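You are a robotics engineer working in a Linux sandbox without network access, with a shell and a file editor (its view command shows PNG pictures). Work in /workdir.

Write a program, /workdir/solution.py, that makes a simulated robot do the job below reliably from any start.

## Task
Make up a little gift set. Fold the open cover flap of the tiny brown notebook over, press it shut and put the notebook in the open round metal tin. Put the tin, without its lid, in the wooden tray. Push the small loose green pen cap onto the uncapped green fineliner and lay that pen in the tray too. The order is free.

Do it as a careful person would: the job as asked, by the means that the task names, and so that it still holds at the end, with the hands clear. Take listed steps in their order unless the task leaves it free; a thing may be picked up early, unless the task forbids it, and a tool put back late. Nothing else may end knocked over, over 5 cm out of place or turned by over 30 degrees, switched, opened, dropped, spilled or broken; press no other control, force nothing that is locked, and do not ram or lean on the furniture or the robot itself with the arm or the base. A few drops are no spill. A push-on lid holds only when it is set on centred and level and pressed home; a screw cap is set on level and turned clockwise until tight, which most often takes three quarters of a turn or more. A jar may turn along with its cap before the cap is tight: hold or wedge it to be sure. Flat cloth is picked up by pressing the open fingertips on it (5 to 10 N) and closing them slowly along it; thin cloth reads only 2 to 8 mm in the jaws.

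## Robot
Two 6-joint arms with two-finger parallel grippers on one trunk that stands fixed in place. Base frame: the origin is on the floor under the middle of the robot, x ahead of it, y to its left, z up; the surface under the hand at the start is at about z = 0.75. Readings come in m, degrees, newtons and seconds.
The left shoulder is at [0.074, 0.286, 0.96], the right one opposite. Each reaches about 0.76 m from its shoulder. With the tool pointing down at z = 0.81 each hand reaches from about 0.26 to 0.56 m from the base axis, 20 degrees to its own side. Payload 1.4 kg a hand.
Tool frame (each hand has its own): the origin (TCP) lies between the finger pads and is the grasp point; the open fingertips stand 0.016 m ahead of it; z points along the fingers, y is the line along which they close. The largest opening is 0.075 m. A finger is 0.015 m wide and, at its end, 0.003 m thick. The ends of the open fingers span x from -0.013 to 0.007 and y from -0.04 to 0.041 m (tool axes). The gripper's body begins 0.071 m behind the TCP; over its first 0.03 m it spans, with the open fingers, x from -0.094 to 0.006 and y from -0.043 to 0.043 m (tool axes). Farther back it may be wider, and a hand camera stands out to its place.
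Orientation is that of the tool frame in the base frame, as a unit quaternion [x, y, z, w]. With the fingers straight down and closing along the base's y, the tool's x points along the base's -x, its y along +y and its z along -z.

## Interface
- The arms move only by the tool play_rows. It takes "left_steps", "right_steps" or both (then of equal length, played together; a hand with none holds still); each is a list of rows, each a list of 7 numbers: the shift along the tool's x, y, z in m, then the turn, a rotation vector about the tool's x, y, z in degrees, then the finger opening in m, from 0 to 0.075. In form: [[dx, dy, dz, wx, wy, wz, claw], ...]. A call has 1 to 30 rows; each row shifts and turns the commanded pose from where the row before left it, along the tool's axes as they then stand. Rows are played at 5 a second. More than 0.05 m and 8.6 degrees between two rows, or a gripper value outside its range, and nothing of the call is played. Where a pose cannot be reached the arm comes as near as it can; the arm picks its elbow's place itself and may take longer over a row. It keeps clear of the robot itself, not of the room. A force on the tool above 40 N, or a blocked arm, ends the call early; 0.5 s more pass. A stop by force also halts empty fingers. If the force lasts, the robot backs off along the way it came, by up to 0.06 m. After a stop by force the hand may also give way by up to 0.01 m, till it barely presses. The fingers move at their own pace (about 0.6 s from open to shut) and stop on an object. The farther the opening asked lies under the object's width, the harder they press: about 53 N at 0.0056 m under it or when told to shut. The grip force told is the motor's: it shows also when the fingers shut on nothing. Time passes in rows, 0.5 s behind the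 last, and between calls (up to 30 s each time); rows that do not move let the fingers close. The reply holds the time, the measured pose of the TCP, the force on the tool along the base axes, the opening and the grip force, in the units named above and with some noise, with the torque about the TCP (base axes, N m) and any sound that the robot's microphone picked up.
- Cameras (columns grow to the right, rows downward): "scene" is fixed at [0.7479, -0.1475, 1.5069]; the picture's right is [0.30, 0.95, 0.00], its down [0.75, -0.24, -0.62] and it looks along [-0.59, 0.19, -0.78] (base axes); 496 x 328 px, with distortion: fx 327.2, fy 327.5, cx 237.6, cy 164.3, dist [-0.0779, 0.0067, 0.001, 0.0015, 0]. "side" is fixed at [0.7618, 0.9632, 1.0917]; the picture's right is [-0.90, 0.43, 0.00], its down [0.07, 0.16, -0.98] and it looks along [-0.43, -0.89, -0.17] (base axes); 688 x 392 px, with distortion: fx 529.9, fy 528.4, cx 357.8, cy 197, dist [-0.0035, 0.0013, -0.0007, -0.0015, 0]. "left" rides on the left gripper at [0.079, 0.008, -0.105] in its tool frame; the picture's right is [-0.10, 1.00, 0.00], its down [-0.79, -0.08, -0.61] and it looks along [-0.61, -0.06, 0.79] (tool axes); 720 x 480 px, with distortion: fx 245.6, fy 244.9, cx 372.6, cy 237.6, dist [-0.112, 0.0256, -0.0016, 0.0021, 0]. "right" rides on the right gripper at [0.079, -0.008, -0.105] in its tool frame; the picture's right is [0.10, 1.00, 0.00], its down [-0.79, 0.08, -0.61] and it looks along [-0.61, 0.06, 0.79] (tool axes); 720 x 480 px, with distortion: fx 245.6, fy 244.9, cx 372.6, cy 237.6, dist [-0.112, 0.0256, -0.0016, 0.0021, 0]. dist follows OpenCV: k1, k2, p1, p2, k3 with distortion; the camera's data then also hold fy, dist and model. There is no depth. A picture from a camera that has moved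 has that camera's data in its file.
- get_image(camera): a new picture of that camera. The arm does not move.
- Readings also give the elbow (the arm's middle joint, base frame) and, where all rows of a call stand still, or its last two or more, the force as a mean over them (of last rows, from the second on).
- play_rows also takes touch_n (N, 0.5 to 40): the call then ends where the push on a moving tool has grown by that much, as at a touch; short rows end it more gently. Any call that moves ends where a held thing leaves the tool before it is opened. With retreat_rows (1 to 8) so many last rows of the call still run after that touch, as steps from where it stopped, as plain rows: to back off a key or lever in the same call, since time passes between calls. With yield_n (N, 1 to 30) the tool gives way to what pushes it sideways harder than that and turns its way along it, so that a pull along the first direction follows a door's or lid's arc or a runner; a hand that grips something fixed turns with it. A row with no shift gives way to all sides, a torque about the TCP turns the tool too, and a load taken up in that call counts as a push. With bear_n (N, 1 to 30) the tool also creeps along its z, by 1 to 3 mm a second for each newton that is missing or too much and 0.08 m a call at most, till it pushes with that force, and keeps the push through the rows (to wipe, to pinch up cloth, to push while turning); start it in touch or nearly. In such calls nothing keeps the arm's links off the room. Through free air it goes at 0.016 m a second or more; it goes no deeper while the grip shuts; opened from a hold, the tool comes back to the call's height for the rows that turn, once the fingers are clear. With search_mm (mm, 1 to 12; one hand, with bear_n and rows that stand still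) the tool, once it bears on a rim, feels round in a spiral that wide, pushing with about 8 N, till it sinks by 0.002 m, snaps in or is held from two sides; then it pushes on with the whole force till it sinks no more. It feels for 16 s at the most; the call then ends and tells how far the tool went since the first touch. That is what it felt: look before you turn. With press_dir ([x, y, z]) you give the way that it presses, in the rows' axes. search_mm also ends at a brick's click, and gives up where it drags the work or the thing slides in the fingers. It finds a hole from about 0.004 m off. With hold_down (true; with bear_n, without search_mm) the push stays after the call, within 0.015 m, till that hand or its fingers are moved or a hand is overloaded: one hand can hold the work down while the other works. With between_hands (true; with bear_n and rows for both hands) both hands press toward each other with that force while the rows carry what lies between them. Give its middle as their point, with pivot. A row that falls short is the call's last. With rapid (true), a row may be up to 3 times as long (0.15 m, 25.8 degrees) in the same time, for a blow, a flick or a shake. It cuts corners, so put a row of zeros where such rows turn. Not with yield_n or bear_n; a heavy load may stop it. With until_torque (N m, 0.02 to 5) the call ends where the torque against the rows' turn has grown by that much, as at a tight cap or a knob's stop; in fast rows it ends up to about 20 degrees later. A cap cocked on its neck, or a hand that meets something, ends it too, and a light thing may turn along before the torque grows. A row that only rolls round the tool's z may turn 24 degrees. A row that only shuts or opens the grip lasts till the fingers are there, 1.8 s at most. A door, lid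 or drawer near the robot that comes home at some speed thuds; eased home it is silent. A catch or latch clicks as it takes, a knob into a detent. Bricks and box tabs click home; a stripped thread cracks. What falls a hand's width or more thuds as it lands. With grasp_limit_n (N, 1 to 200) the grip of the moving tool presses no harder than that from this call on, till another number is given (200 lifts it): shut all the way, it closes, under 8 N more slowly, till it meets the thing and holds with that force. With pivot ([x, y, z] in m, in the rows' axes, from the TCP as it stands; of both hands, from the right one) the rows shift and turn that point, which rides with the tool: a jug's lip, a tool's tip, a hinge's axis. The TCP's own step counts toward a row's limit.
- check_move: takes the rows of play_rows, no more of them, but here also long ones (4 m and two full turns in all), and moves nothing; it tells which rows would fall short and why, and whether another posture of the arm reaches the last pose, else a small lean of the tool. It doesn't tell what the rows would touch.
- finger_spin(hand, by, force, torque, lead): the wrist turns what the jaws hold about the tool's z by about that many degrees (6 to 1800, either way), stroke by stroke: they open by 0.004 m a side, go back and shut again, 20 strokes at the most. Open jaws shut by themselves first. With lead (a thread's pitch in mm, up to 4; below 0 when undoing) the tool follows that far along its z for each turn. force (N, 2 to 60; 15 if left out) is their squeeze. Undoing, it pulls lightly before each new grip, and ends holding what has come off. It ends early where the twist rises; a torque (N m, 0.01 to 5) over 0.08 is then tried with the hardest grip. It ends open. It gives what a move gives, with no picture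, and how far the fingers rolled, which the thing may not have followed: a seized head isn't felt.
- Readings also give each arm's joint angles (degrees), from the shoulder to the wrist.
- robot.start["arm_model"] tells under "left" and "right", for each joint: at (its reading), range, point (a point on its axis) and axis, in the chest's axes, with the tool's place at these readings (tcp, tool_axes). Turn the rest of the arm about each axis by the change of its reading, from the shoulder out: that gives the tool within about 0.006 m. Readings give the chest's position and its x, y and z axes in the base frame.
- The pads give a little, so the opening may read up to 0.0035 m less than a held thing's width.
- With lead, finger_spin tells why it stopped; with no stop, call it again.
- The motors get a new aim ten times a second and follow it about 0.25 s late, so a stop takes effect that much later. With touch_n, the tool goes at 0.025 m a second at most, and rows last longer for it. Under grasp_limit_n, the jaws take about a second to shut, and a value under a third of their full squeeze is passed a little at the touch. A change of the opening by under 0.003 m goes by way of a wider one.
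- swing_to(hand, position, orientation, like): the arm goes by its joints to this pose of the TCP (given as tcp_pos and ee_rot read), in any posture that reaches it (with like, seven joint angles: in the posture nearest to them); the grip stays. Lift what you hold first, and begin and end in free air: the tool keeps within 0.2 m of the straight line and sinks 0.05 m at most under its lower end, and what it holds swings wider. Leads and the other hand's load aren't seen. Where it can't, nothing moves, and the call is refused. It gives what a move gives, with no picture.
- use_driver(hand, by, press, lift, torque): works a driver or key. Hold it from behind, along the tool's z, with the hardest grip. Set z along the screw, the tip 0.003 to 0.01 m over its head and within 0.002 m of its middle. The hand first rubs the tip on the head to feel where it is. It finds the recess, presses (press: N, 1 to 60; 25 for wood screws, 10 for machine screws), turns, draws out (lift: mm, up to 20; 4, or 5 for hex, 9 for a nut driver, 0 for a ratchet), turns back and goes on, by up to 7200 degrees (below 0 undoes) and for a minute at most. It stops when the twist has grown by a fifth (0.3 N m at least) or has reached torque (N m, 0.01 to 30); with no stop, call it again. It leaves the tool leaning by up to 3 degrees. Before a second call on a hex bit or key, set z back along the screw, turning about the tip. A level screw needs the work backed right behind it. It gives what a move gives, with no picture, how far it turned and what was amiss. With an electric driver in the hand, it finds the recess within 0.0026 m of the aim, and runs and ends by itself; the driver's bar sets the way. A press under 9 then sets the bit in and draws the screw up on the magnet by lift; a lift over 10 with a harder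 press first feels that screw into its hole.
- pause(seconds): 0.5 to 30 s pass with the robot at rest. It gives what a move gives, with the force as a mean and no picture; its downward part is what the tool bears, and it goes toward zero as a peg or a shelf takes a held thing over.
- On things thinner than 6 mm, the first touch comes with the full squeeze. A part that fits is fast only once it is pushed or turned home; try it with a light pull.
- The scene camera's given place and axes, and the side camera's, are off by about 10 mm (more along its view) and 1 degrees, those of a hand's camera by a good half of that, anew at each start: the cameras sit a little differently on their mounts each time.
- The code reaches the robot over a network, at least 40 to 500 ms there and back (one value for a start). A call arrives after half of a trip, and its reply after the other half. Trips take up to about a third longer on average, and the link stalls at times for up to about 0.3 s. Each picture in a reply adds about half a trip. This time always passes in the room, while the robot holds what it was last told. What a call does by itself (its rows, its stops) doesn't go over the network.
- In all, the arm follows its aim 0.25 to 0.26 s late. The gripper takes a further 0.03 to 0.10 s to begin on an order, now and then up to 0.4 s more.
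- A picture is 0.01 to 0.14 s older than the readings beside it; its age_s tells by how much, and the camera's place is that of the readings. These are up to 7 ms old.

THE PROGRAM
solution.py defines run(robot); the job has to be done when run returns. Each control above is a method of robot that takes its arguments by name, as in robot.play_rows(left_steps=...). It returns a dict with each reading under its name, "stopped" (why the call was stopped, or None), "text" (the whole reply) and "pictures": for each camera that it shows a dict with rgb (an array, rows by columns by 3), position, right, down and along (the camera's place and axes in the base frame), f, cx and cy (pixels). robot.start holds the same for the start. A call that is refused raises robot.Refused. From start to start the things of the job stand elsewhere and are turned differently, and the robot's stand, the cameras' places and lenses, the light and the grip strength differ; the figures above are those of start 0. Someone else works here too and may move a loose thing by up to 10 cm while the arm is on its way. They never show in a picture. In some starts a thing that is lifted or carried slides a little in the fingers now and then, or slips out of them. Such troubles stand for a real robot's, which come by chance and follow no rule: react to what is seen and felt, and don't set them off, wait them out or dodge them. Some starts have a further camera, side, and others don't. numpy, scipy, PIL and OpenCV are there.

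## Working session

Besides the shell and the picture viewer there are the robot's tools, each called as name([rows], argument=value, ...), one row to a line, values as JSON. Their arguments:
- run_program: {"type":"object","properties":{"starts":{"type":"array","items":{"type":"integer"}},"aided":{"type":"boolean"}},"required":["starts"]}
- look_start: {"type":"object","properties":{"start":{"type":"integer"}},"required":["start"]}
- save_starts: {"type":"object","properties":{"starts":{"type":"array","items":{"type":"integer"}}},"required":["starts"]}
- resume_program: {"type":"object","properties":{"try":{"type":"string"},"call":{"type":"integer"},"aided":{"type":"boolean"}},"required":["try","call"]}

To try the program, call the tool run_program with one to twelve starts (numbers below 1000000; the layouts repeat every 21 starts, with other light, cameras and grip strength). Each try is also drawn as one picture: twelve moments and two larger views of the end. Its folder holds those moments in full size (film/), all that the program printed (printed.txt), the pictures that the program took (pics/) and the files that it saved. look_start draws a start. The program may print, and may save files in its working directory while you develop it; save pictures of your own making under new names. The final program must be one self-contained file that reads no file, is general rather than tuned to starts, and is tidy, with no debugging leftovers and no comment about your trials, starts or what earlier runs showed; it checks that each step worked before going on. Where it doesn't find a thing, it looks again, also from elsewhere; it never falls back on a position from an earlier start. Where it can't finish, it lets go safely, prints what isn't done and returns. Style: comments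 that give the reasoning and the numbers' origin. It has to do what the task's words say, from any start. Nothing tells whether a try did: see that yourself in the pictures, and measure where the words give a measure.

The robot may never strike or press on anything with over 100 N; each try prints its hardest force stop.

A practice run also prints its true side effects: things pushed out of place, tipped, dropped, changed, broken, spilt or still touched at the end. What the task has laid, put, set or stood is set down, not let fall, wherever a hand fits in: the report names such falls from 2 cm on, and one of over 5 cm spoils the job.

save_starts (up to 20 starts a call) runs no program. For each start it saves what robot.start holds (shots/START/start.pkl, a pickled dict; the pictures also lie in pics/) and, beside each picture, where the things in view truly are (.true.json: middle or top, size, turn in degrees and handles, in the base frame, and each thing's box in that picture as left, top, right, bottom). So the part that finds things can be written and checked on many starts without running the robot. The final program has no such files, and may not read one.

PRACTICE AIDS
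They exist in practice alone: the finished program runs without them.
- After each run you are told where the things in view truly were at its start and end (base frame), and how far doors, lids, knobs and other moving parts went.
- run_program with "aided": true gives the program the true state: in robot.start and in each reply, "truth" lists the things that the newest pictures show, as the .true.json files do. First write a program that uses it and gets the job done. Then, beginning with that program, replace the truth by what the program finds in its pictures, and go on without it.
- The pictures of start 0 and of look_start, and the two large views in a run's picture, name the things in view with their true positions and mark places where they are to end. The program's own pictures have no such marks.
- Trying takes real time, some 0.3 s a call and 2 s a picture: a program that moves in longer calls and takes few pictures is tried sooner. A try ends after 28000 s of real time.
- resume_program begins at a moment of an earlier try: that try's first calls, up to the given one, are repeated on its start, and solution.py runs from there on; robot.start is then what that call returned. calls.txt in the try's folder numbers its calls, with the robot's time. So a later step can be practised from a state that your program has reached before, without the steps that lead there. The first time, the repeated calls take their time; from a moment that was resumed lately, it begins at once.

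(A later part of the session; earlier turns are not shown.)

run_program(starts=[3,11,13], aided=true)

```text
start 3: the program ran to its end; ended at 253 s after 136 calls; force stops 0; side effects: none; picture: runs/018_start3/film.png
truly, at the start (base frame, m): tiny notebook cover middle [0.37, -0.113, 0.764], turned to 131.4 degrees (shut 0.0, open 180.0); tiny notebook middle [0.37, -0.084, 0.753], turned -90.0 degrees; round tin middle [0.263, 0.035, 0.764], turned 101.0 degrees; wooden display tray middle [0.515, 0.129, 0.759], turned 91.0 degrees; fineliner pen middle [0.269, 0.13, 0.755], turned -90.0 degrees; pen cap middle [0.341, 0.191, 0.756], turned -45.0 degrees; eighth tiny notebook leaf middle [0.37, -0.084, 0.756], turned to 0.0 degrees (shut 0.0, open 180.0); tiny notebook charm middle [0.401, -0.106, 0.755], turned to 0.0 degrees (shut -70.0, open 70.0); pen cap middle [0.575, -0.206, 0.756], turned -123.0 degrees; pen cap middle [0.578, -0.225, 0.756], turned -134.0 degrees; art brush middle [0.63, 0.2, 0.755], turned -90.0 degrees; fineliner pen middle [0.584, -0.247, 0.755], turned 45.0 degrees; pen cap middle [0.583, -0.266, 0.756], turned -150.0 degrees; twelfth tiny sketchbook leaf middle [0.555, -0.337, 0.759], turned to 6.8 degrees (shut 0.0, open 180.0); eleventh tiny sketchbook leaf middle [0.554, -0.337, 0.758], turned to 4.7 degrees (shut 0.0, open 180.0); tiny sketchbook middle [0.555, -0.336, 0.753], turned -89.0 degrees
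truly, at the end (base frame, m): tiny notebook cover middle [0.252, 0.033, 0.763], turned to -0.0 degrees (shut 0.0, open 180.0); tiny notebook middle [0.253, 0.033, 0.759], turned -30.0 degrees; round tin middle [0.256, 0.037, 0.764], turned 99.0 degrees; wooden display tray middle [0.515, 0.129, 0.759], turned 91.0 degrees; fineliner pen middle [0.269, 0.13, 0.755], turned -90.0 degrees; eighth tiny notebook leaf middle [0.253, 0.032, 0.762], turned to -0.0 degrees (shut 0.0, open 180.0); tiny notebook charm middle [0.285, 0.047, 0.759], turned to -54.9 degrees (shut -70.0, open 70.0); pen cap middle [0.341, 0.191, 0.756], turned -45.0 degrees; thirteenth tiny sketchbook leaf middle [0.555, -0.36, 0.769], turned to 111.0 degrees (shut 0.0, open 180.0); fourteenth tiny sketchbook leaf middle [0.555, -0.362, 0.768], turned to 114.0 degrees (shut 0.0, open 180.0); tiny sketchbook cover middle [0.555, -0.365, 0.766], turned to 126.2 degrees (shut 0.0, open 180.0); cobalt pen button middle [0.546, -0.468, 0.755], slid to -0.0 (shut 0.0, open 0.006); coral pen button middle [0.537, -0.497, 0.755], slid to -0.0 (shut 0.0, open 0.006); twelfth tiny sketchbook leaf middle [0.555, -0.337, 0.759], turned to 6.8 degrees (shut 0.0, open 180.0); eleventh tiny sketchbook leaf middle [0.554, -0.337, 0.758], turned to 4.7 degrees (shut 0.0, open 180.0); tenth tiny sketchbook leaf middle [0.555, -0.337, 0.757], turned to 3.2 degrees (shut 0.0, open 180.0)
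truly, parts that move: tiny notebook cover turns from 0 (shut) to 180 (open) degrees: 131.4 at the start, -0 to 131.4 on the way, -0 at the end; eighth tiny notebook leaf turns from 0 (shut) to 180 (open) degrees: 0 at the start, 0 to 0 on the way, -0 at the end; tiny notebook charm turns from -70 (shut) to 70 (open) degrees: 0 at the start, -70 to 0.6 on the way, -54.9 at the end; twelfth tiny sketchbook leaf turns from 0 (shut) to 180 (open) degrees: 6.8 at the start, 6.8 to 6.8 on the way, 6.8 at the end; eleventh tiny sketchbook leaf turns from 0 (shut) to 180 (open) degrees: 4.7 at the start, 4.7 to 4.7 on the way, 4.7 at the end; thirteenth tiny sketchbook leaf turns from 0 (shut) to 180 (open) degrees: 111 at the start, 111 to 111 on the way, 111 at the end; tiny sketchbook cover turns from 0 (shut) to 180 (open) degrees: 126.2 at the start, 126.2 to 126.2 on the way, 126.2 at the end; tenth tiny sketchbook leaf turns from 0 (shut) to 180 (open) degrees: 3.2 at the start, 3.2 to 3.2 on the way, 3.2 at the end

start 11: the program ran to its end; ended at 220 s after 137 calls; force stops 0; side effects: none; picture: runs/018_start11/film.png
truly, at the start (base frame, m): tiny notebook cover middle [0.52, -0.163, 0.764], turned to 131.4 degrees (shut 0.0, open 180.0); tiny notebook middle [0.52, -0.134, 0.753], turned -90.0 degrees; round tin middle [0.416, -0.046, 0.764], turned -53.0 degrees; wooden display tray middle [0.618, 0.114, 0.759], turned -112.0 degrees; fineliner pen middle [0.419, 0.08, 0.755], turned -90.0 degrees; pen cap middle [0.491, 0.141, 0.756], turned -45.0 degrees; eighth tiny notebook leaf middle [0.52, -0.134, 0.756], turned to 0.0 degrees (shut 0.0, open 180.0)
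truly, at the end (base frame, m): tiny notebook cover middle [0.411, -0.038, 0.763], turned to -0.0 degrees (shut 0.0, open 180.0); tiny notebook middle [0.412, -0.039, 0.759], turned -90.0 degrees; round tin middle [0.414, -0.044, 0.764], turned -54.0 degrees; wooden display tray middle [0.618, 0.114, 0.759], turned -112.0 degrees; fineliner pen middle [0.419, 0.08, 0.755], turned -90.0 degrees; tiny notebook charm middle [0.44, -0.06, 0.759], turned to -51.8 degrees (shut -70.0, open 70.0); eighth tiny notebook leaf middle [0.411, -0.039, 0.762], turned to -0.0 degrees (shut 0.0, open 180.0); pen cap middle [0.491, 0.141, 0.756], turned -45.0 degrees; pen cap middle [0.725, -0.256, 0.756], turned -123.0 degrees; pen cap middle [0.728, -0.275, 0.756], turned -134.0 degrees; fineliner pen middle [0.734, -0.297, 0.755], turned 45.0 degrees; pen cap middle [0.733, -0.316, 0.756], turned -150.0 degrees; paint dish middle [0.815, 0.0, 0.757], turned -90.0 degrees; eleventh tiny sketchbook leaf middle [0.704, -0.387, 0.758], turned to 4.7 degrees (shut 0.0, open 180.0); ninth tiny sketchbook leaf middle [0.705, -0.387, 0.757], turned to 2.2 degrees (shut 0.0, open 180.0); tenth tiny sketchbook leaf middle [0.705, -0.387, 0.757], turned to 3.2 degrees (shut 0.0, open 180.0)
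truly, parts that move: tiny notebook cover turns from 0 (shut) to 180 (open) degrees: 131.4 at the start, -0 to 131.4 on the way, -0 at the end; eighth tiny notebook leaf turns from 0 (shut) to 180 (open) degrees: 0 at the start, 0 to 0 on the way, -0 at the end; tiny notebook charm turns from -70 (shut) to 70 (open) degrees: 0 at the start, -70 to 0.5 on the way, -51.8 at the end; thirteenth tiny sketchbook leaf turns from 0 (shut) to 180 (open) degrees: 111 at the start, 111 to 111 on the way, 111 at the end; sixth tiny notebook leaf turns from 0 (shut) to 180 (open) degrees: 0 at the start, 0 to 0 on the way, 0 at the end; fifth tiny notebook leaf turns from 0 (shut) to 180 (open) degrees: 0 at the start, 0 to 0 on the way, -0 at the end; third tiny notebook leaf turns from 0 (shut) to 180 (open) degrees: 0 at the start, 0 to 0 on the way, -0 at the end; twelfth tiny sketchbook leaf turns from 0 (shut) to 180 (open) degrees: 6.8 at the start, 6.8 to 6.8 on the way, 6.8 at the end

start 13: the program ran to its end; ended at 207 s after 132 calls; force stops 0; side effects: none; picture: runs/018_start13/film.png
truly, at the start (base frame, m): tiny notebook cover middle [0.32, -0.163, 0.764], turned to 131.4 degrees (shut 0.0, open 180.0); tiny notebook middle [0.32, -0.134, 0.753], turned -90.0 degrees; round tin middle [0.266, -0.045, 0.764], turned -142.0 degrees; wooden display tray middle [0.492, 0.07, 0.759], turned -91.0 degrees; fineliner pen middle [0.219, 0.08, 0.755], turned -90.0 degrees; pen cap middle [0.291, 0.141, 0.756], turned -45.0 degrees; eighth tiny notebook leaf middle [0.32, -0.134, 0.756], turned to 0.0 degrees (shut 0.0, open 180.0); tiny notebook charm middle [0.351, -0.156, 0.755], turned to 0.0 degrees (shut -70.0, open 70.0);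 pen cap middle [0.525, -0.256, 0.756], turned -123.0 degrees; pen cap middle [0.528, -0.275, 0.756], turned -134.0 degrees; fineliner pen middle [0.534, -0.297, 0.755], turned 45.0 degrees; pen cap middle [0.533, -0.316, 0.756], turned -150.0 degrees; art brush middle [0.58, 0.15, 0.755], turned -90.0 degrees; twelfth tiny sketchbook leaf middle [0.505, -0.387, 0.759], turned to 6.8 degrees (shut 0.0, open 180.0); eleventh tiny sketchbook leaf middle [0.504, -0.387, 0.758], turned to 4.7 degrees (shut 0.0, open 180.0); tenth tiny sketchbook leaf middle [0.505, -0.387, 0.757], turned to 3.2 degrees (shut 0.0, open 180.0)
truly, at the end (base frame, m): tiny notebook cover middle [0.259, -0.046, 0.763], turned to -0.0 degrees (shut 0.0, open 180.0); tiny notebook middle [0.26, -0.046, 0.759], turned -44.0 degrees; round tin middle [0.264, -0.044, 0.764], turned -142.0 degrees; wooden display tray middle [0.492, 0.07, 0.759], turned -91.0 degrees; fineliner pen middle [0.219, 0.08, 0.755], turned -90.0 degrees; eighth tiny notebook leaf middle [0.259, -0.047, 0.762], turned to -0.0 degrees (shut 0.0, open 180.0); tiny notebook charm middle [0.295, -0.04, 0.759], turned to -52.2 degrees (shut -70.0, open 70.0); pen cap middle [0.291, 0.141, 0.756], turned -45.0 degrees; thirteenth tiny sketchbook leaf middle [0.505, -0.41, 0.769], turned to 111.0 degrees (shut 0.0, open 180.0); fourteenth tiny sketchbook leaf middle [0.505, -0.412, 0.768], turned to 114.0 degrees (shut 0.0, open 180.0); tiny sketchbook cover middle [0.505, -0.415, 0.766], turned to 126.2 degrees (shut 0.0, open 180.0); twelfth tiny sketchbook leaf middle [0.505, -0.387, 0.759], turned to 6.8 degrees (shut 0.0, open 180.0); eleventh tiny sketchbook leaf middle [0.504, -0.387, 0.758], turned to 4.7 degrees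 (shut 0.0, open 180.0); tenth tiny sketchbook leaf middle [0.505, -0.387, 0.757], turned to 3.2 degrees (shut 0.0, open 180.0); ninth tiny sketchbook leaf middle [0.505, -0.387, 0.757], turned to 2.2 degrees (shut 0.0, open 180.0); eighth tiny sketchbook leaf middle [0.504, -0.387, 0.756], turned to 1.2 degrees (shut 0.0, open 180.0)
truly, parts that move: tiny notebook cover turns from 0 (shut) to 180 (open) degrees: 131.4 at the start, -0 to 131.4 on the way, -0 at the end; eighth tiny notebook leaf turns from 0 (shut) to 180 (open) degrees: 0 at the start, 0 to 0 on the way, -0 at the end; tiny notebook charm turns from -70 (shut) to 70 (open) degrees: 0 at the start, -70 to 1.8 on the way, -52.2 at the end; twelfth tiny sketchbook leaf turns from 0 (shut) to 180 (open) degrees: 6.8 at the start, 6.8 to 6.8 on the way, 6.8 at the end; eleventh tiny sketchbook leaf turns from 0 (shut) to 180 (open) degrees: 4.7 at the start, 4.7 to 4.7 on the way, 4.7 at the end; tenth tiny sketchbook leaf turns from 0 (shut) to 180 (open) degrees: 3.2 at the start, 3.2 to 3.2 on the way, 3.2 at the end; thirteenth tiny sketchbook leaf turns from 0 (shut) to 180 (open) degrees: 111 at the start, 111 to 111 on the way, 111 at the end; tiny sketchbook cover turns from 0 (shut) to 180 (open) degrees: 126.2 at the start, 126.2 to 126.2 on the way, 126.2 at the end
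```

```bash
cd /workdir && wc -l src/*.py && cat tools/b.sh tools/lg.sh && tools/lg.sh 018_start3 'nudge|dq|calib|lower|fit\[' 160 | tail -50
```

```text
   238 src/a_core.py
   178 src/a_vision.py
   172 src/b_afind.py
   126 src/b_calib.py
   221 src/c_arm.py
   289 src/d_plan.py
    87 src/dev.py
    18 src/e1.py
    10 src/e10.py
    18 src/e2.py
     8 src/e3.py
    21 src/e4.py
    22 src/e5.py
    15 src/e6.py
    47 src/e7.py
    21 src/e8.py
    12 src/e9.py
   212 src/f_job.py
   152 src/g_steps.py
    87 src/lib0.py
  1954 total
#!/bin/bash
cd /workdir; cat $(ls src/[a-y]_*.py | LC_ALL=C sort) src/dev.py src/$1.py > solution.py; python -c "import ast;ast.parse(open('solution.py').read())"
#!/bin/bash
# lg.sh run [grep -v pattern]
d=$(ls -d /workdir/runs/$1* | tail -1)
grep -Ev "${2:-xxxxx}" $d/log.txt | sed -E 's/np.float64//g; s/array//g; s/ +/ /g; s/\[ /[/g; s/ \]/]/g' | cut -c1-${3:-200}
 slid [-0.4 0.1 -1.6]
put shut notebook cost 2.56 [245.6 36.6 754.] 60.0 roll 0.0
 TRUE notebook [259 36 788] y-30.0 t0 f0.785 cover -0.0 charm -70.0
 load at [245.3 36.2 792.1]
 slid [-1.2 -0.2 -0.7]
 spot[81] tin NOT SEEN
[84 180.0] way right p [248. 34.5 775.] err [-0.7 -1.5 -0.3] [-0.2 0.2 -0.1] lag [0.6 1.9 5.4] F [-0.5 -0.3 1.9] w 37.0 11.1
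 TRUE notebook [262 37 776] y-31.0 t15 f0.765 cover -0.0 charm -60.6 tin [264 35 764] y101.0 t0 f0.75
[86 182.0] way right p [241.4 30.8 771.3] err [0.8 -1.5 -2.] [-0.3 0.1 -0.] lag [0.4 -2. -5.4] F [2.4 4.3 -1.6] w 37.0 10.9
 TRUE notebook [255 33 771] y-31.0 t15 f0.761 cover -0.0 charm -70.0 tin [261 34 764] y100.0 t0 f0.75
[88 184.5] way right p [238.3 32.4 765.1] err [-2.2 0.2 -0.9] [-0.1 0.3 0.3] lag [-1.2 0.7 2.3] F [-4.5 -5.8 1.6] w 37.0 11.5
 TRUE notebook [254 35 765] y-30.0 t1 f0.762 cover -0.0 charm -70.0 tin [259 33 764] y100.0 t0 f0.75
[95 191.6] down right p [242.2 33. 760.4] err [1.7 0.8 6.4] [0.3 -0.2 -0.2] lag [4.7 6. 15.1] F [1. 1.5 5.6] w 37.0 11.6
 TRUE notebook [257 36 761] y-30.0 t0 f0.758 cover -0.0 charm -47.6
 spot[100] shut notebook [238.9 37. 763.] yaw 60.4 sc 0.94 0.98 moved [-4.9 1.3 5.6]
 TRUE notebook [253 33 759] y-30.0 t5 f0.754 cover -0.0 charm -61.1
[112 211.9] pressed right p [239.8 40.2 765.3] err [-1.2 -0.7 4.5] [-0.2 0.2 -0.] lag [-3.1 -2.8 17.3] F [-0.9 -1.2 6.8] w 0.0 37.8
 spot[115] tin [243.5 39.1 765.] yaw 0.0 sc 0.94 1.00 moved [-5.3 1. 1.5]
 spot[115] shut notebook [238.6 36.1 762.] yaw 60.2 sc 0.94 0.98 moved [-0.3 -0.9 4.6]
 TRUE notebook [253 33 759] y-30.0 t7 f0.754 cover -0.0 charm -54.9 tin [256 37 764] y99.0 t0 f0.75
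CHECKPOINT book call 115 t 215.2
take tin left cost 0.0 at [26.2 -26.2 15.] pitch -0.0
 spot[118] tin NOT SEEN
 spot[120] tin [243.7 39.5 766.1] yaw 0.0 sc 0.90 1.00 moved [0.2 0.3 2.6]
take tin left cost 0.0 at [26.2 -26.2 15.] pitch -0.0
 spot[122] tin NOT SEEN
 spot[124] tin [243.7 39.5 765.9] yaw 0.0 sc 0.90 1.00 moved [0.1 0. 2.4]
take tin left cost 0.0 at [26.2 -26.2 15.] pitch -0.0
 spot[126] tin NOT SEEN
 spot[128] tin [244. 39.5 765.9] yaw 0.0 sc 0.88 1.00 moved [0.2 0. 2.4]
take tin left cost 0.0 at [26.2 -26.2 15.] pitch -0.0
 spot[130] tin NOT SEEN
 spot[132] tin [243.6 39.3 766.] yaw 0.0 sc 0.89 1.00 moved [-0.3 -0.2 2.5]
take tin left cost 0.0 at [26.2 -26.2 15.] pitch -0.0
 spot[134] tin NOT SEEN
 spot[136] tin [243.7 39.4 765.9] yaw 0.0 sc 0.90 1.00 moved [0.1 0.1 2.4]
Traceback (most recent call last):
 File "solution.py", line 1684, in run
 job.transfer(TIN,tin_places,WOODEN_TRAY); s=job.find(WOODEN_TRAY); job.spot(s.view,TIN); DEV_true(*DEV_NAMES['shut notebook'],'round tin','wooden display tray'
 ~~~~~~~~~~~~^^^^^^^^^^^^^^^^^^^^^^^^^^^^
 File "solution.py", line 1434, in transfer
 self.put(self.take(kind, ways), lambda: choices(self.desk), *containers)
 ~~~~~~~~~^^^^^^^^^^^^
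 File "solution.py", line 1346, in take
 arm, grasp = self.approach(kind, ways)
 ~~~~~~~~~~~~~^^^^^^^^^^^^
 File "solution.py", line 1341, in approach
 raise Trouble(f"the {kind.name} was not seen twice in one place")
<run_path>.Trouble: the tin was not seen twice in one place
```

```bash
cd /workdir && cat src/a_core.py src/a_vision.py
```

```text
import copy

import cv2
import numpy as np
from scipy.optimize import least_squares
from scipy.signal import fftconvolve
from scipy.spatial.transform import Rotation

TABLE = 0.75        # the desk top, from the task sheet; the calibration is anchored to it
OPEN = 0.075        # largest opening of the jaws
TIP = 0.016         # the fingertips stand this far ahead of the TCP
UP = np.array([0.0, 0.0, 1.0])
JOINTS = [0, 1, 3, 4, 5, 6]     # the third of the seven readings is a joint that does not move


class Trouble(Exception):
    """A step did not work; the text says what was seen or felt."""


# ---------------------------------------------------------------- geometry

def unit(v):
    v = np.asarray(v, float)
    return v / np.maximum(np.linalg.norm(v, axis=-1, keepdims=True), 1e-12)


def turn(rotvec):
    return Rotation.from_rotvec(rotvec).as_matrix()


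def rotvec(R):
    return Rotation.from_matrix(R).as_rotvec()


def pose(p=(0, 0, 0), R=np.eye(3)):
    T = np.eye(4)
    T[:3, :3], T[:3, 3] = R, p
    return T


def inverse(T):
    return pose(-T[:3, :3].T @ T[:3, 3], T[:3, :3].T)


def apply(T, points):
    return np.asarray(points, float) @ T[:3, :3].T + T[:3, 3]


def carried(poses, points):
    """The points as each of many poses places them."""
    return points @ np.swapaxes(poses[..., :3, :3], -1, -2) + poses[..., None, :3, 3]


def difference(A, B):
    """The shift and the turn that take pose B to pose A."""
    return np.r_[A[:3, 3] - B[:3, 3], rotvec(A[:3, :3] @ B[:3, :3].T)]


def shifted(T, by):
    return pose(T[:3, 3] + by, T[:3, :3])


def at_height(T, z):
    return shifted(T, UP * (z - T[2, 3]))


def heading(v):
    return np.arctan2(v[1], v[0])


def level(yaw):
    return np.array([np.cos(yaw), np.sin(yaw), 0.0])


def pointing_down(yaw, pitch=0.0, roll=0.0):
    """Tool axes with the fingers down and the camera looking toward yaw.
    Pitch swings the fingertips away from the camera's side, roll swings them to the left."""
    return turn(UP * yaw) @ turn([roll, 0, 0]) @ turn([0, -pitch, 0]) @ np.diag([-1.0, 1.0, -1.0])


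# ---------------------------------------------------------------- arm model

class Chain:
    """The arm as its motors read it. Poses are those of the point between the fingertips."""

    UPRIGHT = np.radians([0, 0, 0, 0, 90, 0])       # at these readings the whole arm points straight up

    def __init__(self, model, chest):
        self.zero = np.radians(model["at"])[JOINTS]
        self.limits = np.radians(model["range"])[JOINTS]
        self.points = np.array(model["point"])[JOINTS] + chest
        self.axes = unit(np.array(model["axis"])[JOINTS])
        axes = Rotation.from_matrix(np.transpose(model["tool_axes"])).as_matrix()
        self.tool = pose(model["tcp"] + chest, axes) @ pose(UP * TIP)
        # Upper arm, forearm and wrist link lie in one upright plane: complex numbers, up + i * outward.
        tool, points, axes = self.forward(self.UPRIGHT)
        planar = points[:, 2] + 1j * points[:, 0]
        self.shoulder = np.r_[points[0, :2], points[1, 2]]
        self.collar, self.upper, self.fore, self.link = np.diff(planar[:5])
        self.wrist = apply(inverse(tool), points[3] + UP * self.link.real)
        self.senses = np.sign(axes.sum(axis=1))

    def forward(self, q):
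        """The tool's pose, and a point on and the direction of each joint's axis."""
        T, points, axes = np.eye(4), [], []
        for point, axis, angle in zip(self.points, self.axes, q - self.zero):
            points.append(T[:3, :3] @ point + T[:3, 3])
            axes.append(T[:3, :3] @ axis)
            R = cv2.Rodrigues(axis * angle)[0]
            T = T @ pose(point - R @ point, R)
        return T @ self.tool, np.array(points), np.array(axes)

    def posture(self, tools):
        """Joint angles, elbow up, for a pose or an array of poses. Beyond its reach the arm is straight."""
        wrist = tools[..., :3, :3] @ self.wrist + tools[..., :3, 3] - self.shoulder
        bearing = np.arctan2(wrist[..., 1], wrist[..., 0])
        # The tool's three axes: their parts outward + i * across, and upward.
        flat = (tools[..., 0, :3] + 1j * tools[..., 1, :3]) * np.exp(-1j * bearing)[..., None]
        planar = tools[..., 2, :3] + 1j * flat.real
        dip = np.angle(planar[..., 2]) % (2 * np.pi)
        normal = (planar * np.exp(-1j * dip)[..., None]).imag
        span = (wrist[..., 2] + 1j * (np.hypot(wrist[..., 0], wrist[..., 1]) - self.collar.imag)
                - self.link.real * np.exp(1j * dip))
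        upper, fore = abs(self.upper), abs(self.fore)
        bend = np.arccos(np.clip((abs(span) ** 2 - upper ** 2 - fore ** 2) / (2 * upper * fore), -1, 1))
        shoulder = np.angle(span / (upper + fore * np.exp(1j * bend)))
        elbow = bend - np.angle(self.fore)
        angles = [bearing, shoulder, elbow, dip - shoulder - elbow, -np.arcsin(flat[..., 2].imag),
                  np.arctan2(-normal[..., 1], normal[..., 0])]
        return self.UPRIGHT + self.senses * np.stack(angles, axis=-1)


class Errors:
    """How an arm and its camera differ from their readings. The numbers are multiples of a
    spread round an expected value, so that zero is the best guess before any picture."""

    COUNT = 20

    def __init__(self, x=np.zeros(COUNT)):
        self.offsets = 0.04 * x[:6]                         # rad; the sheet tells of 2 to 6 degrees
        self.base = 0.007 * x[6:9]                          # m
        self.mount_shift = 0.008 * x[9:12]                  # m, in the tool's axes
        self.mount_turn = turn(0.008 * x[12:15])
        # Shoulder, elbow and two wrist joints sag with the lever of the hand's weight (rad per m).
        self.sag = np.array([0.015, 0.0, 0.1, 0.16]) + np.array([0.01, 0.02, 0.04, 0.04]) * x[15:19]
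        # No weight loads the first joint, so it trails its motor by its play, either way.
        self.play = 0.002 + 0.0005 * x[19]

    def correction(self, frames, swing):
        """The rigid move that takes a pose as read to the true one."""
        T, points, axes = frames
        weight_at = 0.7 * points[5] + 0.3 * T[:3, 3]
        angles = self.offsets.copy()
        angles[0] -= self.play * swing
        angles[1:5] += self.sag * np.sum(np.cross(weight_at - points[1:5], -UP) * axes[1:5], axis=1)
        G = pose(self.base)
        for point, axis, angle in zip(points, axes, angles):
            R = cv2.Rodrigues(axis * angle)[0]
            G = G @ pose(point - R @ point, R)
        return G

    def mounted(self, nominal):
        """The camera's true pose on the tool."""
        return pose(nominal[:3, 3] + self.mount_shift, self.mount_turn @ nominal[:3, :3])


# ---------------------------------------------------------------- pictures

class View:
    """One picture. That of a hand's camera also keeps the arm's readings."""

    def __init__(self, picture, arm=None):
        self.rgb = picture["rgb"]
        self.matrix = np.array([[picture["f"], 0, picture["cx"]],
                                [0, picture.get("fy", picture["f"]), picture["cy"]], [0, 0, 1]])
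        self.dist = np.array(picture.get("dist", np.zeros(5)), float)
        axes = np.transpose([picture["right"], picture["down"], picture["along"]])
        self.read = pose(picture["position"], Rotation.from_matrix(axes).as_matrix())
        self.camera, self.side = self.read, None
        self.values = self.colours = None
        self.covered = np.zeros(self.rgb.shape[:2], bool)
        if arm:
            self.side, self.width, self.swing = arm.side, arm.width, arm.swing
            self.frames = arm.chain.forward(arm.q)
            self.mount = inverse(arm.read) @ self.read
            self.correct(arm.errors, self.mount if arm.mount is None else arm.mount)

    def correct(self, errors, mount):
        self.tool = errors.correction(self.frames, self.swing) @ self.read @ inverse(mount)
        self.camera = self.tool @ errors.mounted(mount)

    def behind(self, lumps):
        """The same picture, with the parts that these lumps cover left out."""
        other = copy.copy(self)
        other.covered = cv2.dilate(silhouette(self, lumps)[0].astype(np.uint8), np.ones((11, 11))) > 0
        return other

    def in_frame(self, frame):
        """The same picture, with its places counted in another frame."""
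        other = copy.copy(self)
        other.camera = inverse(frame) @ self.camera
        return other

    def pixels_of_local(self, points):
        xy = points[..., :2] / np.maximum(points[..., 2:], 1e-3)
        x, y = np.moveaxis(np.clip(xy, -4, 4), -1, 0)
        k1, k2, p1, p2, k3 = self.dist
        r2 = x * x + y * y
        gain = 1 + r2 * (k1 + r2 * (k2 + r2 * k3))
        bent = np.stack([x * gain + 2 * p1 * x * y + p2 * (r2 + 2 * x * x),
                         y * gain + 2 * p2 * x * y + p1 * (r2 + 2 * y * y)], axis=-1)
        return bent * np.diag(self.matrix)[:2] + self.matrix[:2, 2]

    def pixels(self, points):
        return self.pixels_of_local(apply(inverse(self.camera), points))

    def local_rays(self, pixels):
        flat = cv2.undistortPointsIter(np.reshape(pixels, (-1, 1, 2)).astype(float), self.matrix,
                                       self.dist, None, None, (3, 50, 1e-6)).reshape(-1, 2)
        return unit(np.c_[flat, np.ones(len(flat))])

    def rays(self, pixels):
        return self.local_rays(pixels) @ self.camera[:3, :3].T

    def on_plane(self, pixels, z):
        rays = self.rays(pixels)
        reach = (z - self.camera[2, 3]) / np.minimum(rays[:, 2:], -1e-3)
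        return self.camera[:3, 3] + rays * reach


def sample(image, pixels):
    """The image's values at these (column, row) places, zero outside it."""
    grid = np.clip(pixels, -9, 9000).astype(np.float32)
    if grid.ndim == 2:
        return cv2.remap(image, grid[None], None, cv2.INTER_LINEAR)[0]
    return cv2.remap(image, grid, None, cv2.INTER_LINEAR)


# ---------------------------------------------------------------- the things
# Sizes are in m, measured on close pictures. Each shape is a list of convex lumps of points.

def box(x, y, z, corner=0.0):
    """Corner points of a block with these ranges; its upright edges may be chamfered."""
    flat = [(x[i] + (corner - 2 * corner * i) * k, y[j] + (corner - 2 * corner * j) * (1 - k))
            for i in (0, 1) for j in (0, 1) for k in ((0, 1) if corner else (0,))]
    return np.array([(*point, height) for point in flat for height in z])


def lathe(*profile):
    """Points of a round body along x, from (x, radius) pairs."""
    angles = np.linspace(0, 2 * np.pi, 20, endpoint=False)
    return np.array([(x, r * np.cos(a), r * np.sin(a)) for x, r in profile for a in angles])


# Pen and cap share a frame: its origin is the pen's shoulder, where the cap's mouth comes to sit,
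# and x runs toward the nib and the cap's closed end. The cap's clip lies toward z.
PEN_RADIUS, BARREL, NIB = 0.0046, 0.118, 0.023
CAP_RADIUS, CAP_LENGTH, CLIP_OVERHANG = 0.0050, 0.0260, 0.0105
PEN = [lathe((-BARREL, 0.0037), (-BARREL + 0.003, PEN_RADIUS), (0, PEN_RADIUS)),
       lathe((-0.002, 0.0037), (0.0125, 0.0034), (0.0164, 0.0020))]       # the green parts only
CAP = [lathe((0, CAP_RADIUS), (CAP_LENGTH, CAP_RADIUS)),
       box((-CLIP_OVERHANG, CAP_LENGTH), (-0.0017, 0.0017), (0.0052, 0.0064))]


def capped_shape(gap):
    """The pen with its cap this far short of home."""
    return PEN + [lump + [gap, 0, 0] for lump in CAP]


# The notebook's frame lies on the desk under its middle; x runs along the spine, y away from it.
BOOK_HALF, BOOK_TOP = np.array([0.0243, 0.018]), 0.0068
HINGE = np.array([0, -0.016, 0.004])
CHARM = np.array([0.031, -0.022, 0.003])        # a little metal charm dangles from one end of the spine


def book_shape(angle):
    """The notebook with its cover open by this angle."""
    length, width = np.outer(BOOK_HALF, (-1, 1))
    cover = box(length, width, (BOOK_TOP - 0.001, BOOK_TOP), 0.0015)
    return [box(length, width, (0, 0.001), 0.0015), box((-0.0218, 0.0218), (-0.015, 0.015), (0, 0.0055), 0.001),
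            (cover - HINGE) @ turn([angle, 0, 0]).T + HINGE]


TIN_RADIUS, TIN_HEIGHT, TIN_WALL, TIN_FLOOR = 0.039, 0.027, 0.004, 0.004
TRAY_HALF = np.array([0.100, 0.055])
TRAY_HEIGHT, TRAY_WALL, TRAY_FLOOR = 0.018, 0.006, 0.004
TRAY = [np.vstack([box(*np.outer(TRAY_HALF - inset, (-1, 1)), (0.003 - inset, TRAY_HEIGHT - 0.003 + inset), 0.001)
                   for inset in (0.0003, 0.0027)])]       # its edges are rounded


# ---------------------------------------------------------------- outlines

class Colours:
    """Sorts pixels by colour. Their values are scaled so that the blue mat reads MAT, which takes
    out the light's and the camera's cast and leaves white paper neutral."""

    MAT = np.array([0.68, 1.0, 1.18], np.float32)

    def __init__(self, values):
        red, green, blue = np.moveaxis(values + 0.03, -1, 0)    # the offset calms the grain in the dark
        self.mat = (blue > 1.22 * red) & (blue > 0.98 * green)
        self.green = green > 1.08 * np.maximum(red, blue) + 0.025           # the pen: 0.71, 1, 0.79
        self.wood = (red > 1.1 * green) & (blue < 0.78 * green)             # the tray: 1.36, 1, 0.55
        self.brown = (red > 1.35 * green + 0.02) & (blue < 0.9 * green)     # the cover: 1.9, 1, 0.5
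        self.white = (red > 1.2) & (red > 0.85 * green) & (blue > 0.8 * green)
        self.dark = (np.maximum(red, blue) < 0.62) & ~(self.mat | self.green | self.wood | self.brown)
        self.notebook = self.brown | self.white


def balanced(view):
    """The picture scaled to the mat, and its colours."""
    if view.colours is None:
        rgb = view.rgb.astype(np.float32)
        some = rgb[::4, ::4].reshape(-1, 3)
        blueness = (some[:, 2] + 10) / (some[:, 0] + 10)
        mat = np.median(some[blueness >= min(1.25, np.percentile(blueness, 95))], axis=0)
        view.values = rgb * Colours.MAT / np.maximum(mat, 1)
        view.colours = Colours(cv2.GaussianBlur(view.values, (0, 0), 0.9))
    return view.values, view.colours


def blobs(view, colour, smallest=25):
    """The pixels (column, row) of each connected patch of a colour."""
    mask = (getattr(balanced(view)[1], colour) & ~view.covered).astype(np.uint8)
    mask = cv2.morphologyEx(mask, cv2.MORPH_OPEN, np.ones((3, 3)))
    mask = cv2.morphologyEx(mask, cv2.MORPH_CLOSE, np.ones((5, 5) if colour == "notebook" else (3, 3)))
    labels, stats = cv2.connectedComponentsWithStats(mask)[1:3]
    return [np.argwhere(labels[top:top + height, left:left + width] == label)[:, ::-1] + [left, top]
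            for label, (left, top, width, height, area) in enumerate(stats) if label and area >= smallest]


class Outline:
    """The edge of a patch as rays from the camera."""

    def __init__(self, view, patch, colour):
        values, colours = balanced(view)
        self.view, self.patch = view, patch
        # The black grippers may hide part of any thing; the tray is also hidden by what lies in it.
        self.hidden = view.covered | (~(colours.mat | colours.wood) if colour == "wood" else colours.dark)
        corner = patch.min(axis=0) - 8
        mask = np.zeros((np.ptp(patch, axis=0) + 17)[::-1], np.uint8)
        mask[patch[:, 1] - corner[1], patch[:, 0] - corner[0]] = 1
        edge = np.vstack(cv2.findContours(mask, cv2.RETR_EXTERNAL, cv2.CHAIN_APPROX_NONE)[0])[:, 0]
        edge = edge[::1 + len(edge) // 240]
        slope = np.gradient(cv2.GaussianBlur(mask.astype(np.float32), (0, 0), 1.5))
        outward = -unit(np.stack([slope[k][edge[:, 1], edge[:, 0]] for k in (1, 0)], axis=1))
        # The true edge lies where the colour is half-way between those inside and outside.
        steps = np.linspace(-2, 3, 11)
        profile = sample(values, (edge + corner)[:, None] + steps[:, None] * outward[:, None])
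        change = profile[:, :1] - profile[:, -1:]
        share = np.sum((profile - profile[:, -1:]) * change, axis=2) / (np.sum(change ** 2, axis=2) + 1e-6)
        self.pixels = edge + corner + outward * (steps[0] - 0.25 + 0.5 * np.clip(share, 0, 1).sum(axis=1))[:, None]
        # Where the picture's border or something in front ends the patch, the thing may go on behind it.
        self.free = sample((~self.hidden).astype(np.float32), self.pixels + 3.5 * outward) > 0.5
        self.origin, self.rays = view.camera[:3, 3], view.rays(self.pixels)
        middle = unit(self.rays.mean(axis=0))
        across = unit(np.cross(middle, view.camera[:3, 0]))
        self.axes = np.array([across, np.cross(middle, across), middle])

    def misses(self, lumps):
        """How many pixels each ray passes outside the lumps' silhouette (below zero: inside)."""
        outside = np.full(len(self.rays), np.inf)
        for lump in lumps:
            points = lump - self.origin
            local = points @ self.axes.T
            flat = local[:, :2] / np.maximum(local[:, 2:], 1e-3)
            hull = points[cv2.convexHull(flat.astype(np.float32), returnPoints=False)[:, 0]]
            normals = unit(np.cross(np.roll(hull, -1, axis=0), hull))
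            outside = np.minimum(outside, (self.rays @ normals.T).max(axis=1))
        return self.view.matrix[0, 0] * np.where(self.free, outside, np.maximum(outside, 0))

    def agreement(self, lumps):
        """The overlap of patch and silhouette (0 to 1), and the share of the silhouette that is in sight."""
        drawn, area = silhouette(self.view, lumps)
        shown = drawn & ~self.hidden
        common = shown[self.patch[:, 1], self.patch[:, 0]].sum()
        return common / (shown.sum() + len(self.patch) - common), shown.sum() / max(1, area)


def silhouette(view, lumps):
    """The pixels that the lumps cover, and their number with those beyond the picture's border."""
    drawn = np.zeros(np.add(view.rgb.shape[:2], 400), np.uint8)
    for lump in lumps:
        corners = cv2.convexHull((16 * (view.pixels(lump) + 200)).astype(np.int32))
        cv2.fillConvexPoly(drawn, corners, 1, shift=4)
    return drawn[200:-200, 200:-200] > 0, drawn.sum()


def fit(shape, guess, outlines, spread, angle=0.0, angle_spread=0.0, steps=25):
    """Move a shape from a guess till its silhouette meets the outlines. spread tells how far off
    the guess may be: three shifts along the frame's axes, three turns about the thing's own.
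    A shape that is a function has an angle, too. Returns the pose, the angle and the mean miss."""
    scale = np.r_[spread, angle_spread]
    loose = scale > 0

    def state(x):
        change = np.zeros(7)
        change[loose] = x * scale[loose]
        return pose(guess[:3, 3] + change[:3], guess[:3, :3] @ turn(change[3:6])), angle + change[6]

    def misses(x):
        return np.concatenate([outline.misses(placed(shape, *state(x))) for outline in outlines])

    def residuals(x):
        pixels = misses(x)
        # Misses of more than a pixel count ever less: a shadow or a neighbour may have bitten in.
        return np.r_[np.sign(pixels) * np.sqrt(np.log1p(pixels ** 2) + 0.1 * np.abs(pixels) ** 1.5), x]

    best = least_squares(residuals, np.zeros(loose.sum()), max_nfev=steps, ftol=1e-3, diff_step=1e-4).x
    return (*state(best), np.minimum(np.abs(misses(best)), 4).mean())


def placed(shape, T, angle=0.0):
    return [apply(T, lump) for lump in (shape(angle) if callable(shape) else shape)]
```

```bash
cd /workdir && cat src/b_afind.py
```

```text
# ---------------------------------------------------------------- finding things

class Kind:
    """What a thing looks like: its colour, its shape, and how high its frame lies over the desk.
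    For a shape that can open, also how far it is expected to be open, and by how much that may vary."""

    def __init__(self, name, colour, shape, rest, angle=0.0, leeway=0.0):
        self.name, self.colour, self.shape, self.rest = name, colour, shape, rest
        self.angle, self.leeway = angle, leeway
        points = np.vstack(placed(shape, np.eye(4), angle))
        self.middle, self.size = (points.min(axis=0) + points.max(axis=0)) / 2, np.ptp(points, axis=0)

    def beside(self, points):
        """How far points in its own frame lie outside its footprint (below zero: inside)."""
        if self is TIN:
            return np.linalg.norm(points[..., :2], axis=-1) - TIN_RADIUS
        beyond = np.abs(points[..., :2] - self.middle[:2]) - self.size[:2] / 2
        return np.linalg.norm(np.maximum(beyond, 0), axis=-1) + np.minimum(beyond.max(axis=-1), 0)

    @property
    def footprint(self):
        """Points round its edge, in its own frame."""
        ring = np.array([level(angle) for angle in np.radians(np.arange(0, 360, 15))])
        if self is not TIN:
            ring /= np.abs(ring).max(axis=1, keepdims=True)
        return (self.middle + ring * self.size / 2) * [1, 1, 0]


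BARE_PEN = Kind("pen", "green", PEN, PEN_RADIUS)
LOOSE_CAP = Kind("cap", "green", CAP, CAP_RADIUS)
CAPPED_PEN = Kind("capped pen", "green", capped_shape, CAP_RADIUS, 0.0, 0.003)
OPEN_BOOK = Kind("open notebook", "notebook", book_shape, 0.0, np.radians(130), 0.3)
SHUT_BOOK = Kind("shut notebook", "brown", book_shape, 0.0, 0.0, 0.05)
WOODEN_TRAY = Kind("tray", "wood", TRAY, 0.0)
TIN = Kind("tin", None, [lathe((0, TIN_RADIUS), (TIN_HEIGHT, TIN_RADIUS))[:, ::-1]], 0.0)


class Sighting:
    """A thing as one picture shows it. The score (0 to 1) tells how well its shape fits."""

    def __init__(self, kind, view, T, score, in_sight, angle=0.0, outline=None):
        self.kind, self.view, self.pose, self.angle, self.outline = kind, view, T, angle, outline
        self.score, self.in_sight = score, in_sight

    @property
    def middle(self):
        return apply(self.pose, self.kind.middle)

    @property
    def distance(self):
        return np.linalg.norm(self.middle - self.view.camera[:3, 3])


def within_reach(point):
    return 0.1 < point[0] < 0.8 and abs(point[1]) < 0.55


def sightings(view, kind, support=TABLE, doubt=0.002):
    """Whatever in the picture has this kind's colour and shape and lies at this height, best
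    first. doubt (m) is how far the camera's height may be off."""
    if kind is TIN:
        return tin_sightings(view, support, doubt)
    found, height = [], support + kind.rest
    for patch in blobs(view, kind.colour):
        flat = view.on_plane(patch[::1 + len(patch) // 300], height + kind.middle[2])
        centre, sides, slant = cv2.minAreaRect(flat[:, :2].astype(np.float32))
        if not (within_reach(centre) and 0.55 < max(sides) / kind.size[:2].max() < 1.7):
            continue
        yaw = np.radians(slant + 90 * (sides[1] > sides[0]))
        yaws = [yaw, yaw + np.pi] if kind.colour == "green" else [yaw]
        if kind is OPEN_BOOK:       # the white page lies across the spine from the brown cover
            white = view.colours.white[patch[:, 1], patch[:, 0]][::1 + len(patch) // 300]
            if not 0.05 < white.mean() < 0.9:
                continue
            yaws = [heading(flat[white].mean(axis=0) - flat[~white].mean(axis=0)) - np.pi / 2]
        outline, tries = Outline(view, patch, kind.colour), []
        roll = 0.7 if kind in (LOOSE_CAP, CAPPED_PEN) else 0.0      # the clip may lie to either side
        for yaw in yaws:
            R = turn(UP * yaw)
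            guess = pose([*(centre - (R @ kind.middle)[:2]), height], R)
            tries.append(fit(kind.shape, guess, [outline], [0.02, 0.02, doubt / 3, roll, 0, 0.3],
                             kind.angle, kind.leeway))
        T, angle, _ = min(tries, key=lambda one: one[2])
        score, in_sight = outline.agreement(placed(kind.shape, T, angle))
        if score > 0.75 and in_sight > 0.6 and abs(T[2, 3] - height) < 0.004 + 2 * doubt:
            found.append(Sighting(kind, view, T, score, in_sight, angle, outline))
    return sorted(found, key=lambda seen: -seen.score)


def track(view, kind, guess, spread):
    """A thing that is about where it is expected, though fingers may cut it in two; else None."""
    expected = silhouette(view, placed(kind.shape, guess, kind.angle))[0]
    expected = cv2.dilate(expected.astype(np.uint8), np.ones((21, 21)))
    patches = [patch for patch in blobs(view, kind.colour, 12) if expected[patch[:, 1], patch[:, 0]].mean() > 0.3]
    if not patches:
        return None
    outline = Outline(view, np.vstack(patches), kind.colour)
    T, angle, _ = fit(kind.shape, guess, [outline], spread, kind.angle, kind.leeway)
    score, in_sight = outline.agreement(placed(kind.shape, T, angle))
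    DEV_fit(view, kind, T, angle, outline, score, in_sight)
    return Sighting(kind, view, T, score, in_sight, angle, outline) if score > 0.7 else None


class Rim:
    """Finds the tin. It mirrors what is round it and has no steady colour, but its rolled rim is a
    bright line, and a border in tint: less blue than the mat and less red than the tray."""

    SPOKES = np.array([level(angle) for angle in np.radians(np.arange(0, 360, 5))])

    def __init__(self, view):
        self.view = view
        values = cv2.GaussianBlur(balanced(view)[0], (0, 0), 0.7) + 0.05
        self.layers = np.dstack([np.log(values[..., 0] + values[..., 1]), np.log(values[..., 2] / values[..., 0]),
                                 ~view.covered]).astype(np.float32)

    def suspects(self, support):
        """Poses at which the picture, laid flat at the rim's height, has a circle of its size."""
        cell = 0.002
        x, y = np.meshgrid(np.arange(0.06, 0.8, cell), np.arange(-0.55, 0.55, cell))
        grid = np.stack([x, y, np.full_like(x, support)], axis=-1)
        flat = cv2.GaussianBlur(sample(self.layers, self.view.pixels(grid + UP * TIN_HEIGHT)), (0, 0), 0.7)
        down, right = np.gradient(flat[..., :2], axis=(0, 1))
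        edges = np.mean((right + 1j * down) ** 2 / (right ** 2 + down ** 2 + 0.04 ** 2), axis=2)    # either sign counts
        offsets = cell * (np.arange(-24, 25) + 1j * np.arange(-24, 25)[:, None])
        ring = np.exp(-0.5 * ((np.abs(offsets) - TIN_RADIUS) / cell) ** 2)
        votes = fftconvolve(edges * flat[..., 2], ring / ring.sum() * np.exp(-2j * np.angle(offsets)), "same").real
        for _ in range(3):
            peak = np.unravel_index(votes.argmax(), votes.shape)
            if votes[peak] > 0.15:
                yield pose(grid[peak])
            votes[np.linalg.norm(grid - grid[peak], axis=2) < 0.012] = 0

    def scores(self, poses):
        """How much of a rim shows at each pose (0 to 1), and what share of it is in sight."""
        pixel = np.linalg.norm(poses[0, :3, 3] - self.view.camera[:3, 3]) / self.view.matrix[0, 0]
        radii = TIN_RADIUS - 0.0005 + (0.001 + 2 * pixel) * np.array([-1, 0, 1])      # the rim is 2 mm wide
        points = np.vstack(radii[:, None, None] * self.SPOKES) + UP * TIN_HEIGHT
        found = sample(self.layers, self.view.pixels(carried(poses, points))).reshape(len(poses), 3, -1, 3)
        light, tint, shown = found.transpose(3, 1, 0, 2)
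        line = np.tanh(np.maximum(0, light[1] - 0.7 * light[::2].max(axis=0) - 0.3 * light[::2].min(axis=0)) / 0.3)
        border = np.tanh(np.abs(tint[2] - tint[1]) / 0.25)
        shown = shown.min(axis=0) > 0.99
        return np.sum(shown * (line + border) / 2, axis=1) / np.maximum(shown.sum(axis=1), 30), shown.mean(axis=1)

    def settle(self, guess, moves):
        """The best pose near a guess, searched on ever finer grids. Each move is a shift and a turn
        in the tin's own axes, as far as it may go either way; the score pays a little for each."""
        steps = np.stack(np.meshgrid(*[np.linspace(-1, 1, 9)] * len(moves)), axis=-1).reshape(-1, len(moves))
        best = np.zeros(len(moves))
        for scale in (1, 0.3, 0.1):
            shares = best + scale * steps
            changes = shares @ moves
            poses = np.tile(np.eye(4), (len(shares), 1, 1))
            poses[:, :3, 3], poses[:, :3, :3] = changes[:, :3] + UP * TIN_HEIGHT, turn(changes[:, 3:])
            poses = guess @ poses @ pose(-UP * TIN_HEIGHT)
            scores, in_sight = self.scores(poses)
            pick = np.argmax(scores - 0.03 * np.sum(shares ** 2, axis=1))
            best = shares[pick]
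        return Sighting(TIN, self.view, poses[pick], scores[pick], in_sight[pick])


def tin_sightings(view, support, doubt):
    rim, found = Rim(view), []
    for guess in rim.suspects(support):
        ray = apply(guess, UP * TIN_HEIGHT) - view.camera[:3, 3]
        seen = rim.settle(guess, np.c_[[[0.005, 0, 0], [0, 0.005, 0], doubt * ray / ray[2]], np.zeros((3, 3))])
        floor = Colours(sample(view.values, view.pixels(apply(seen.pose, 0.7 * TIN_RADIUS * Rim.SPOKES + UP * TIN_HEIGHT))))
        if seen.score > 0.5 and (floor.mat | floor.green).mean() < 0.2:
            found.append(seen)
    return sorted(found, key=lambda seen: -seen.score)
```

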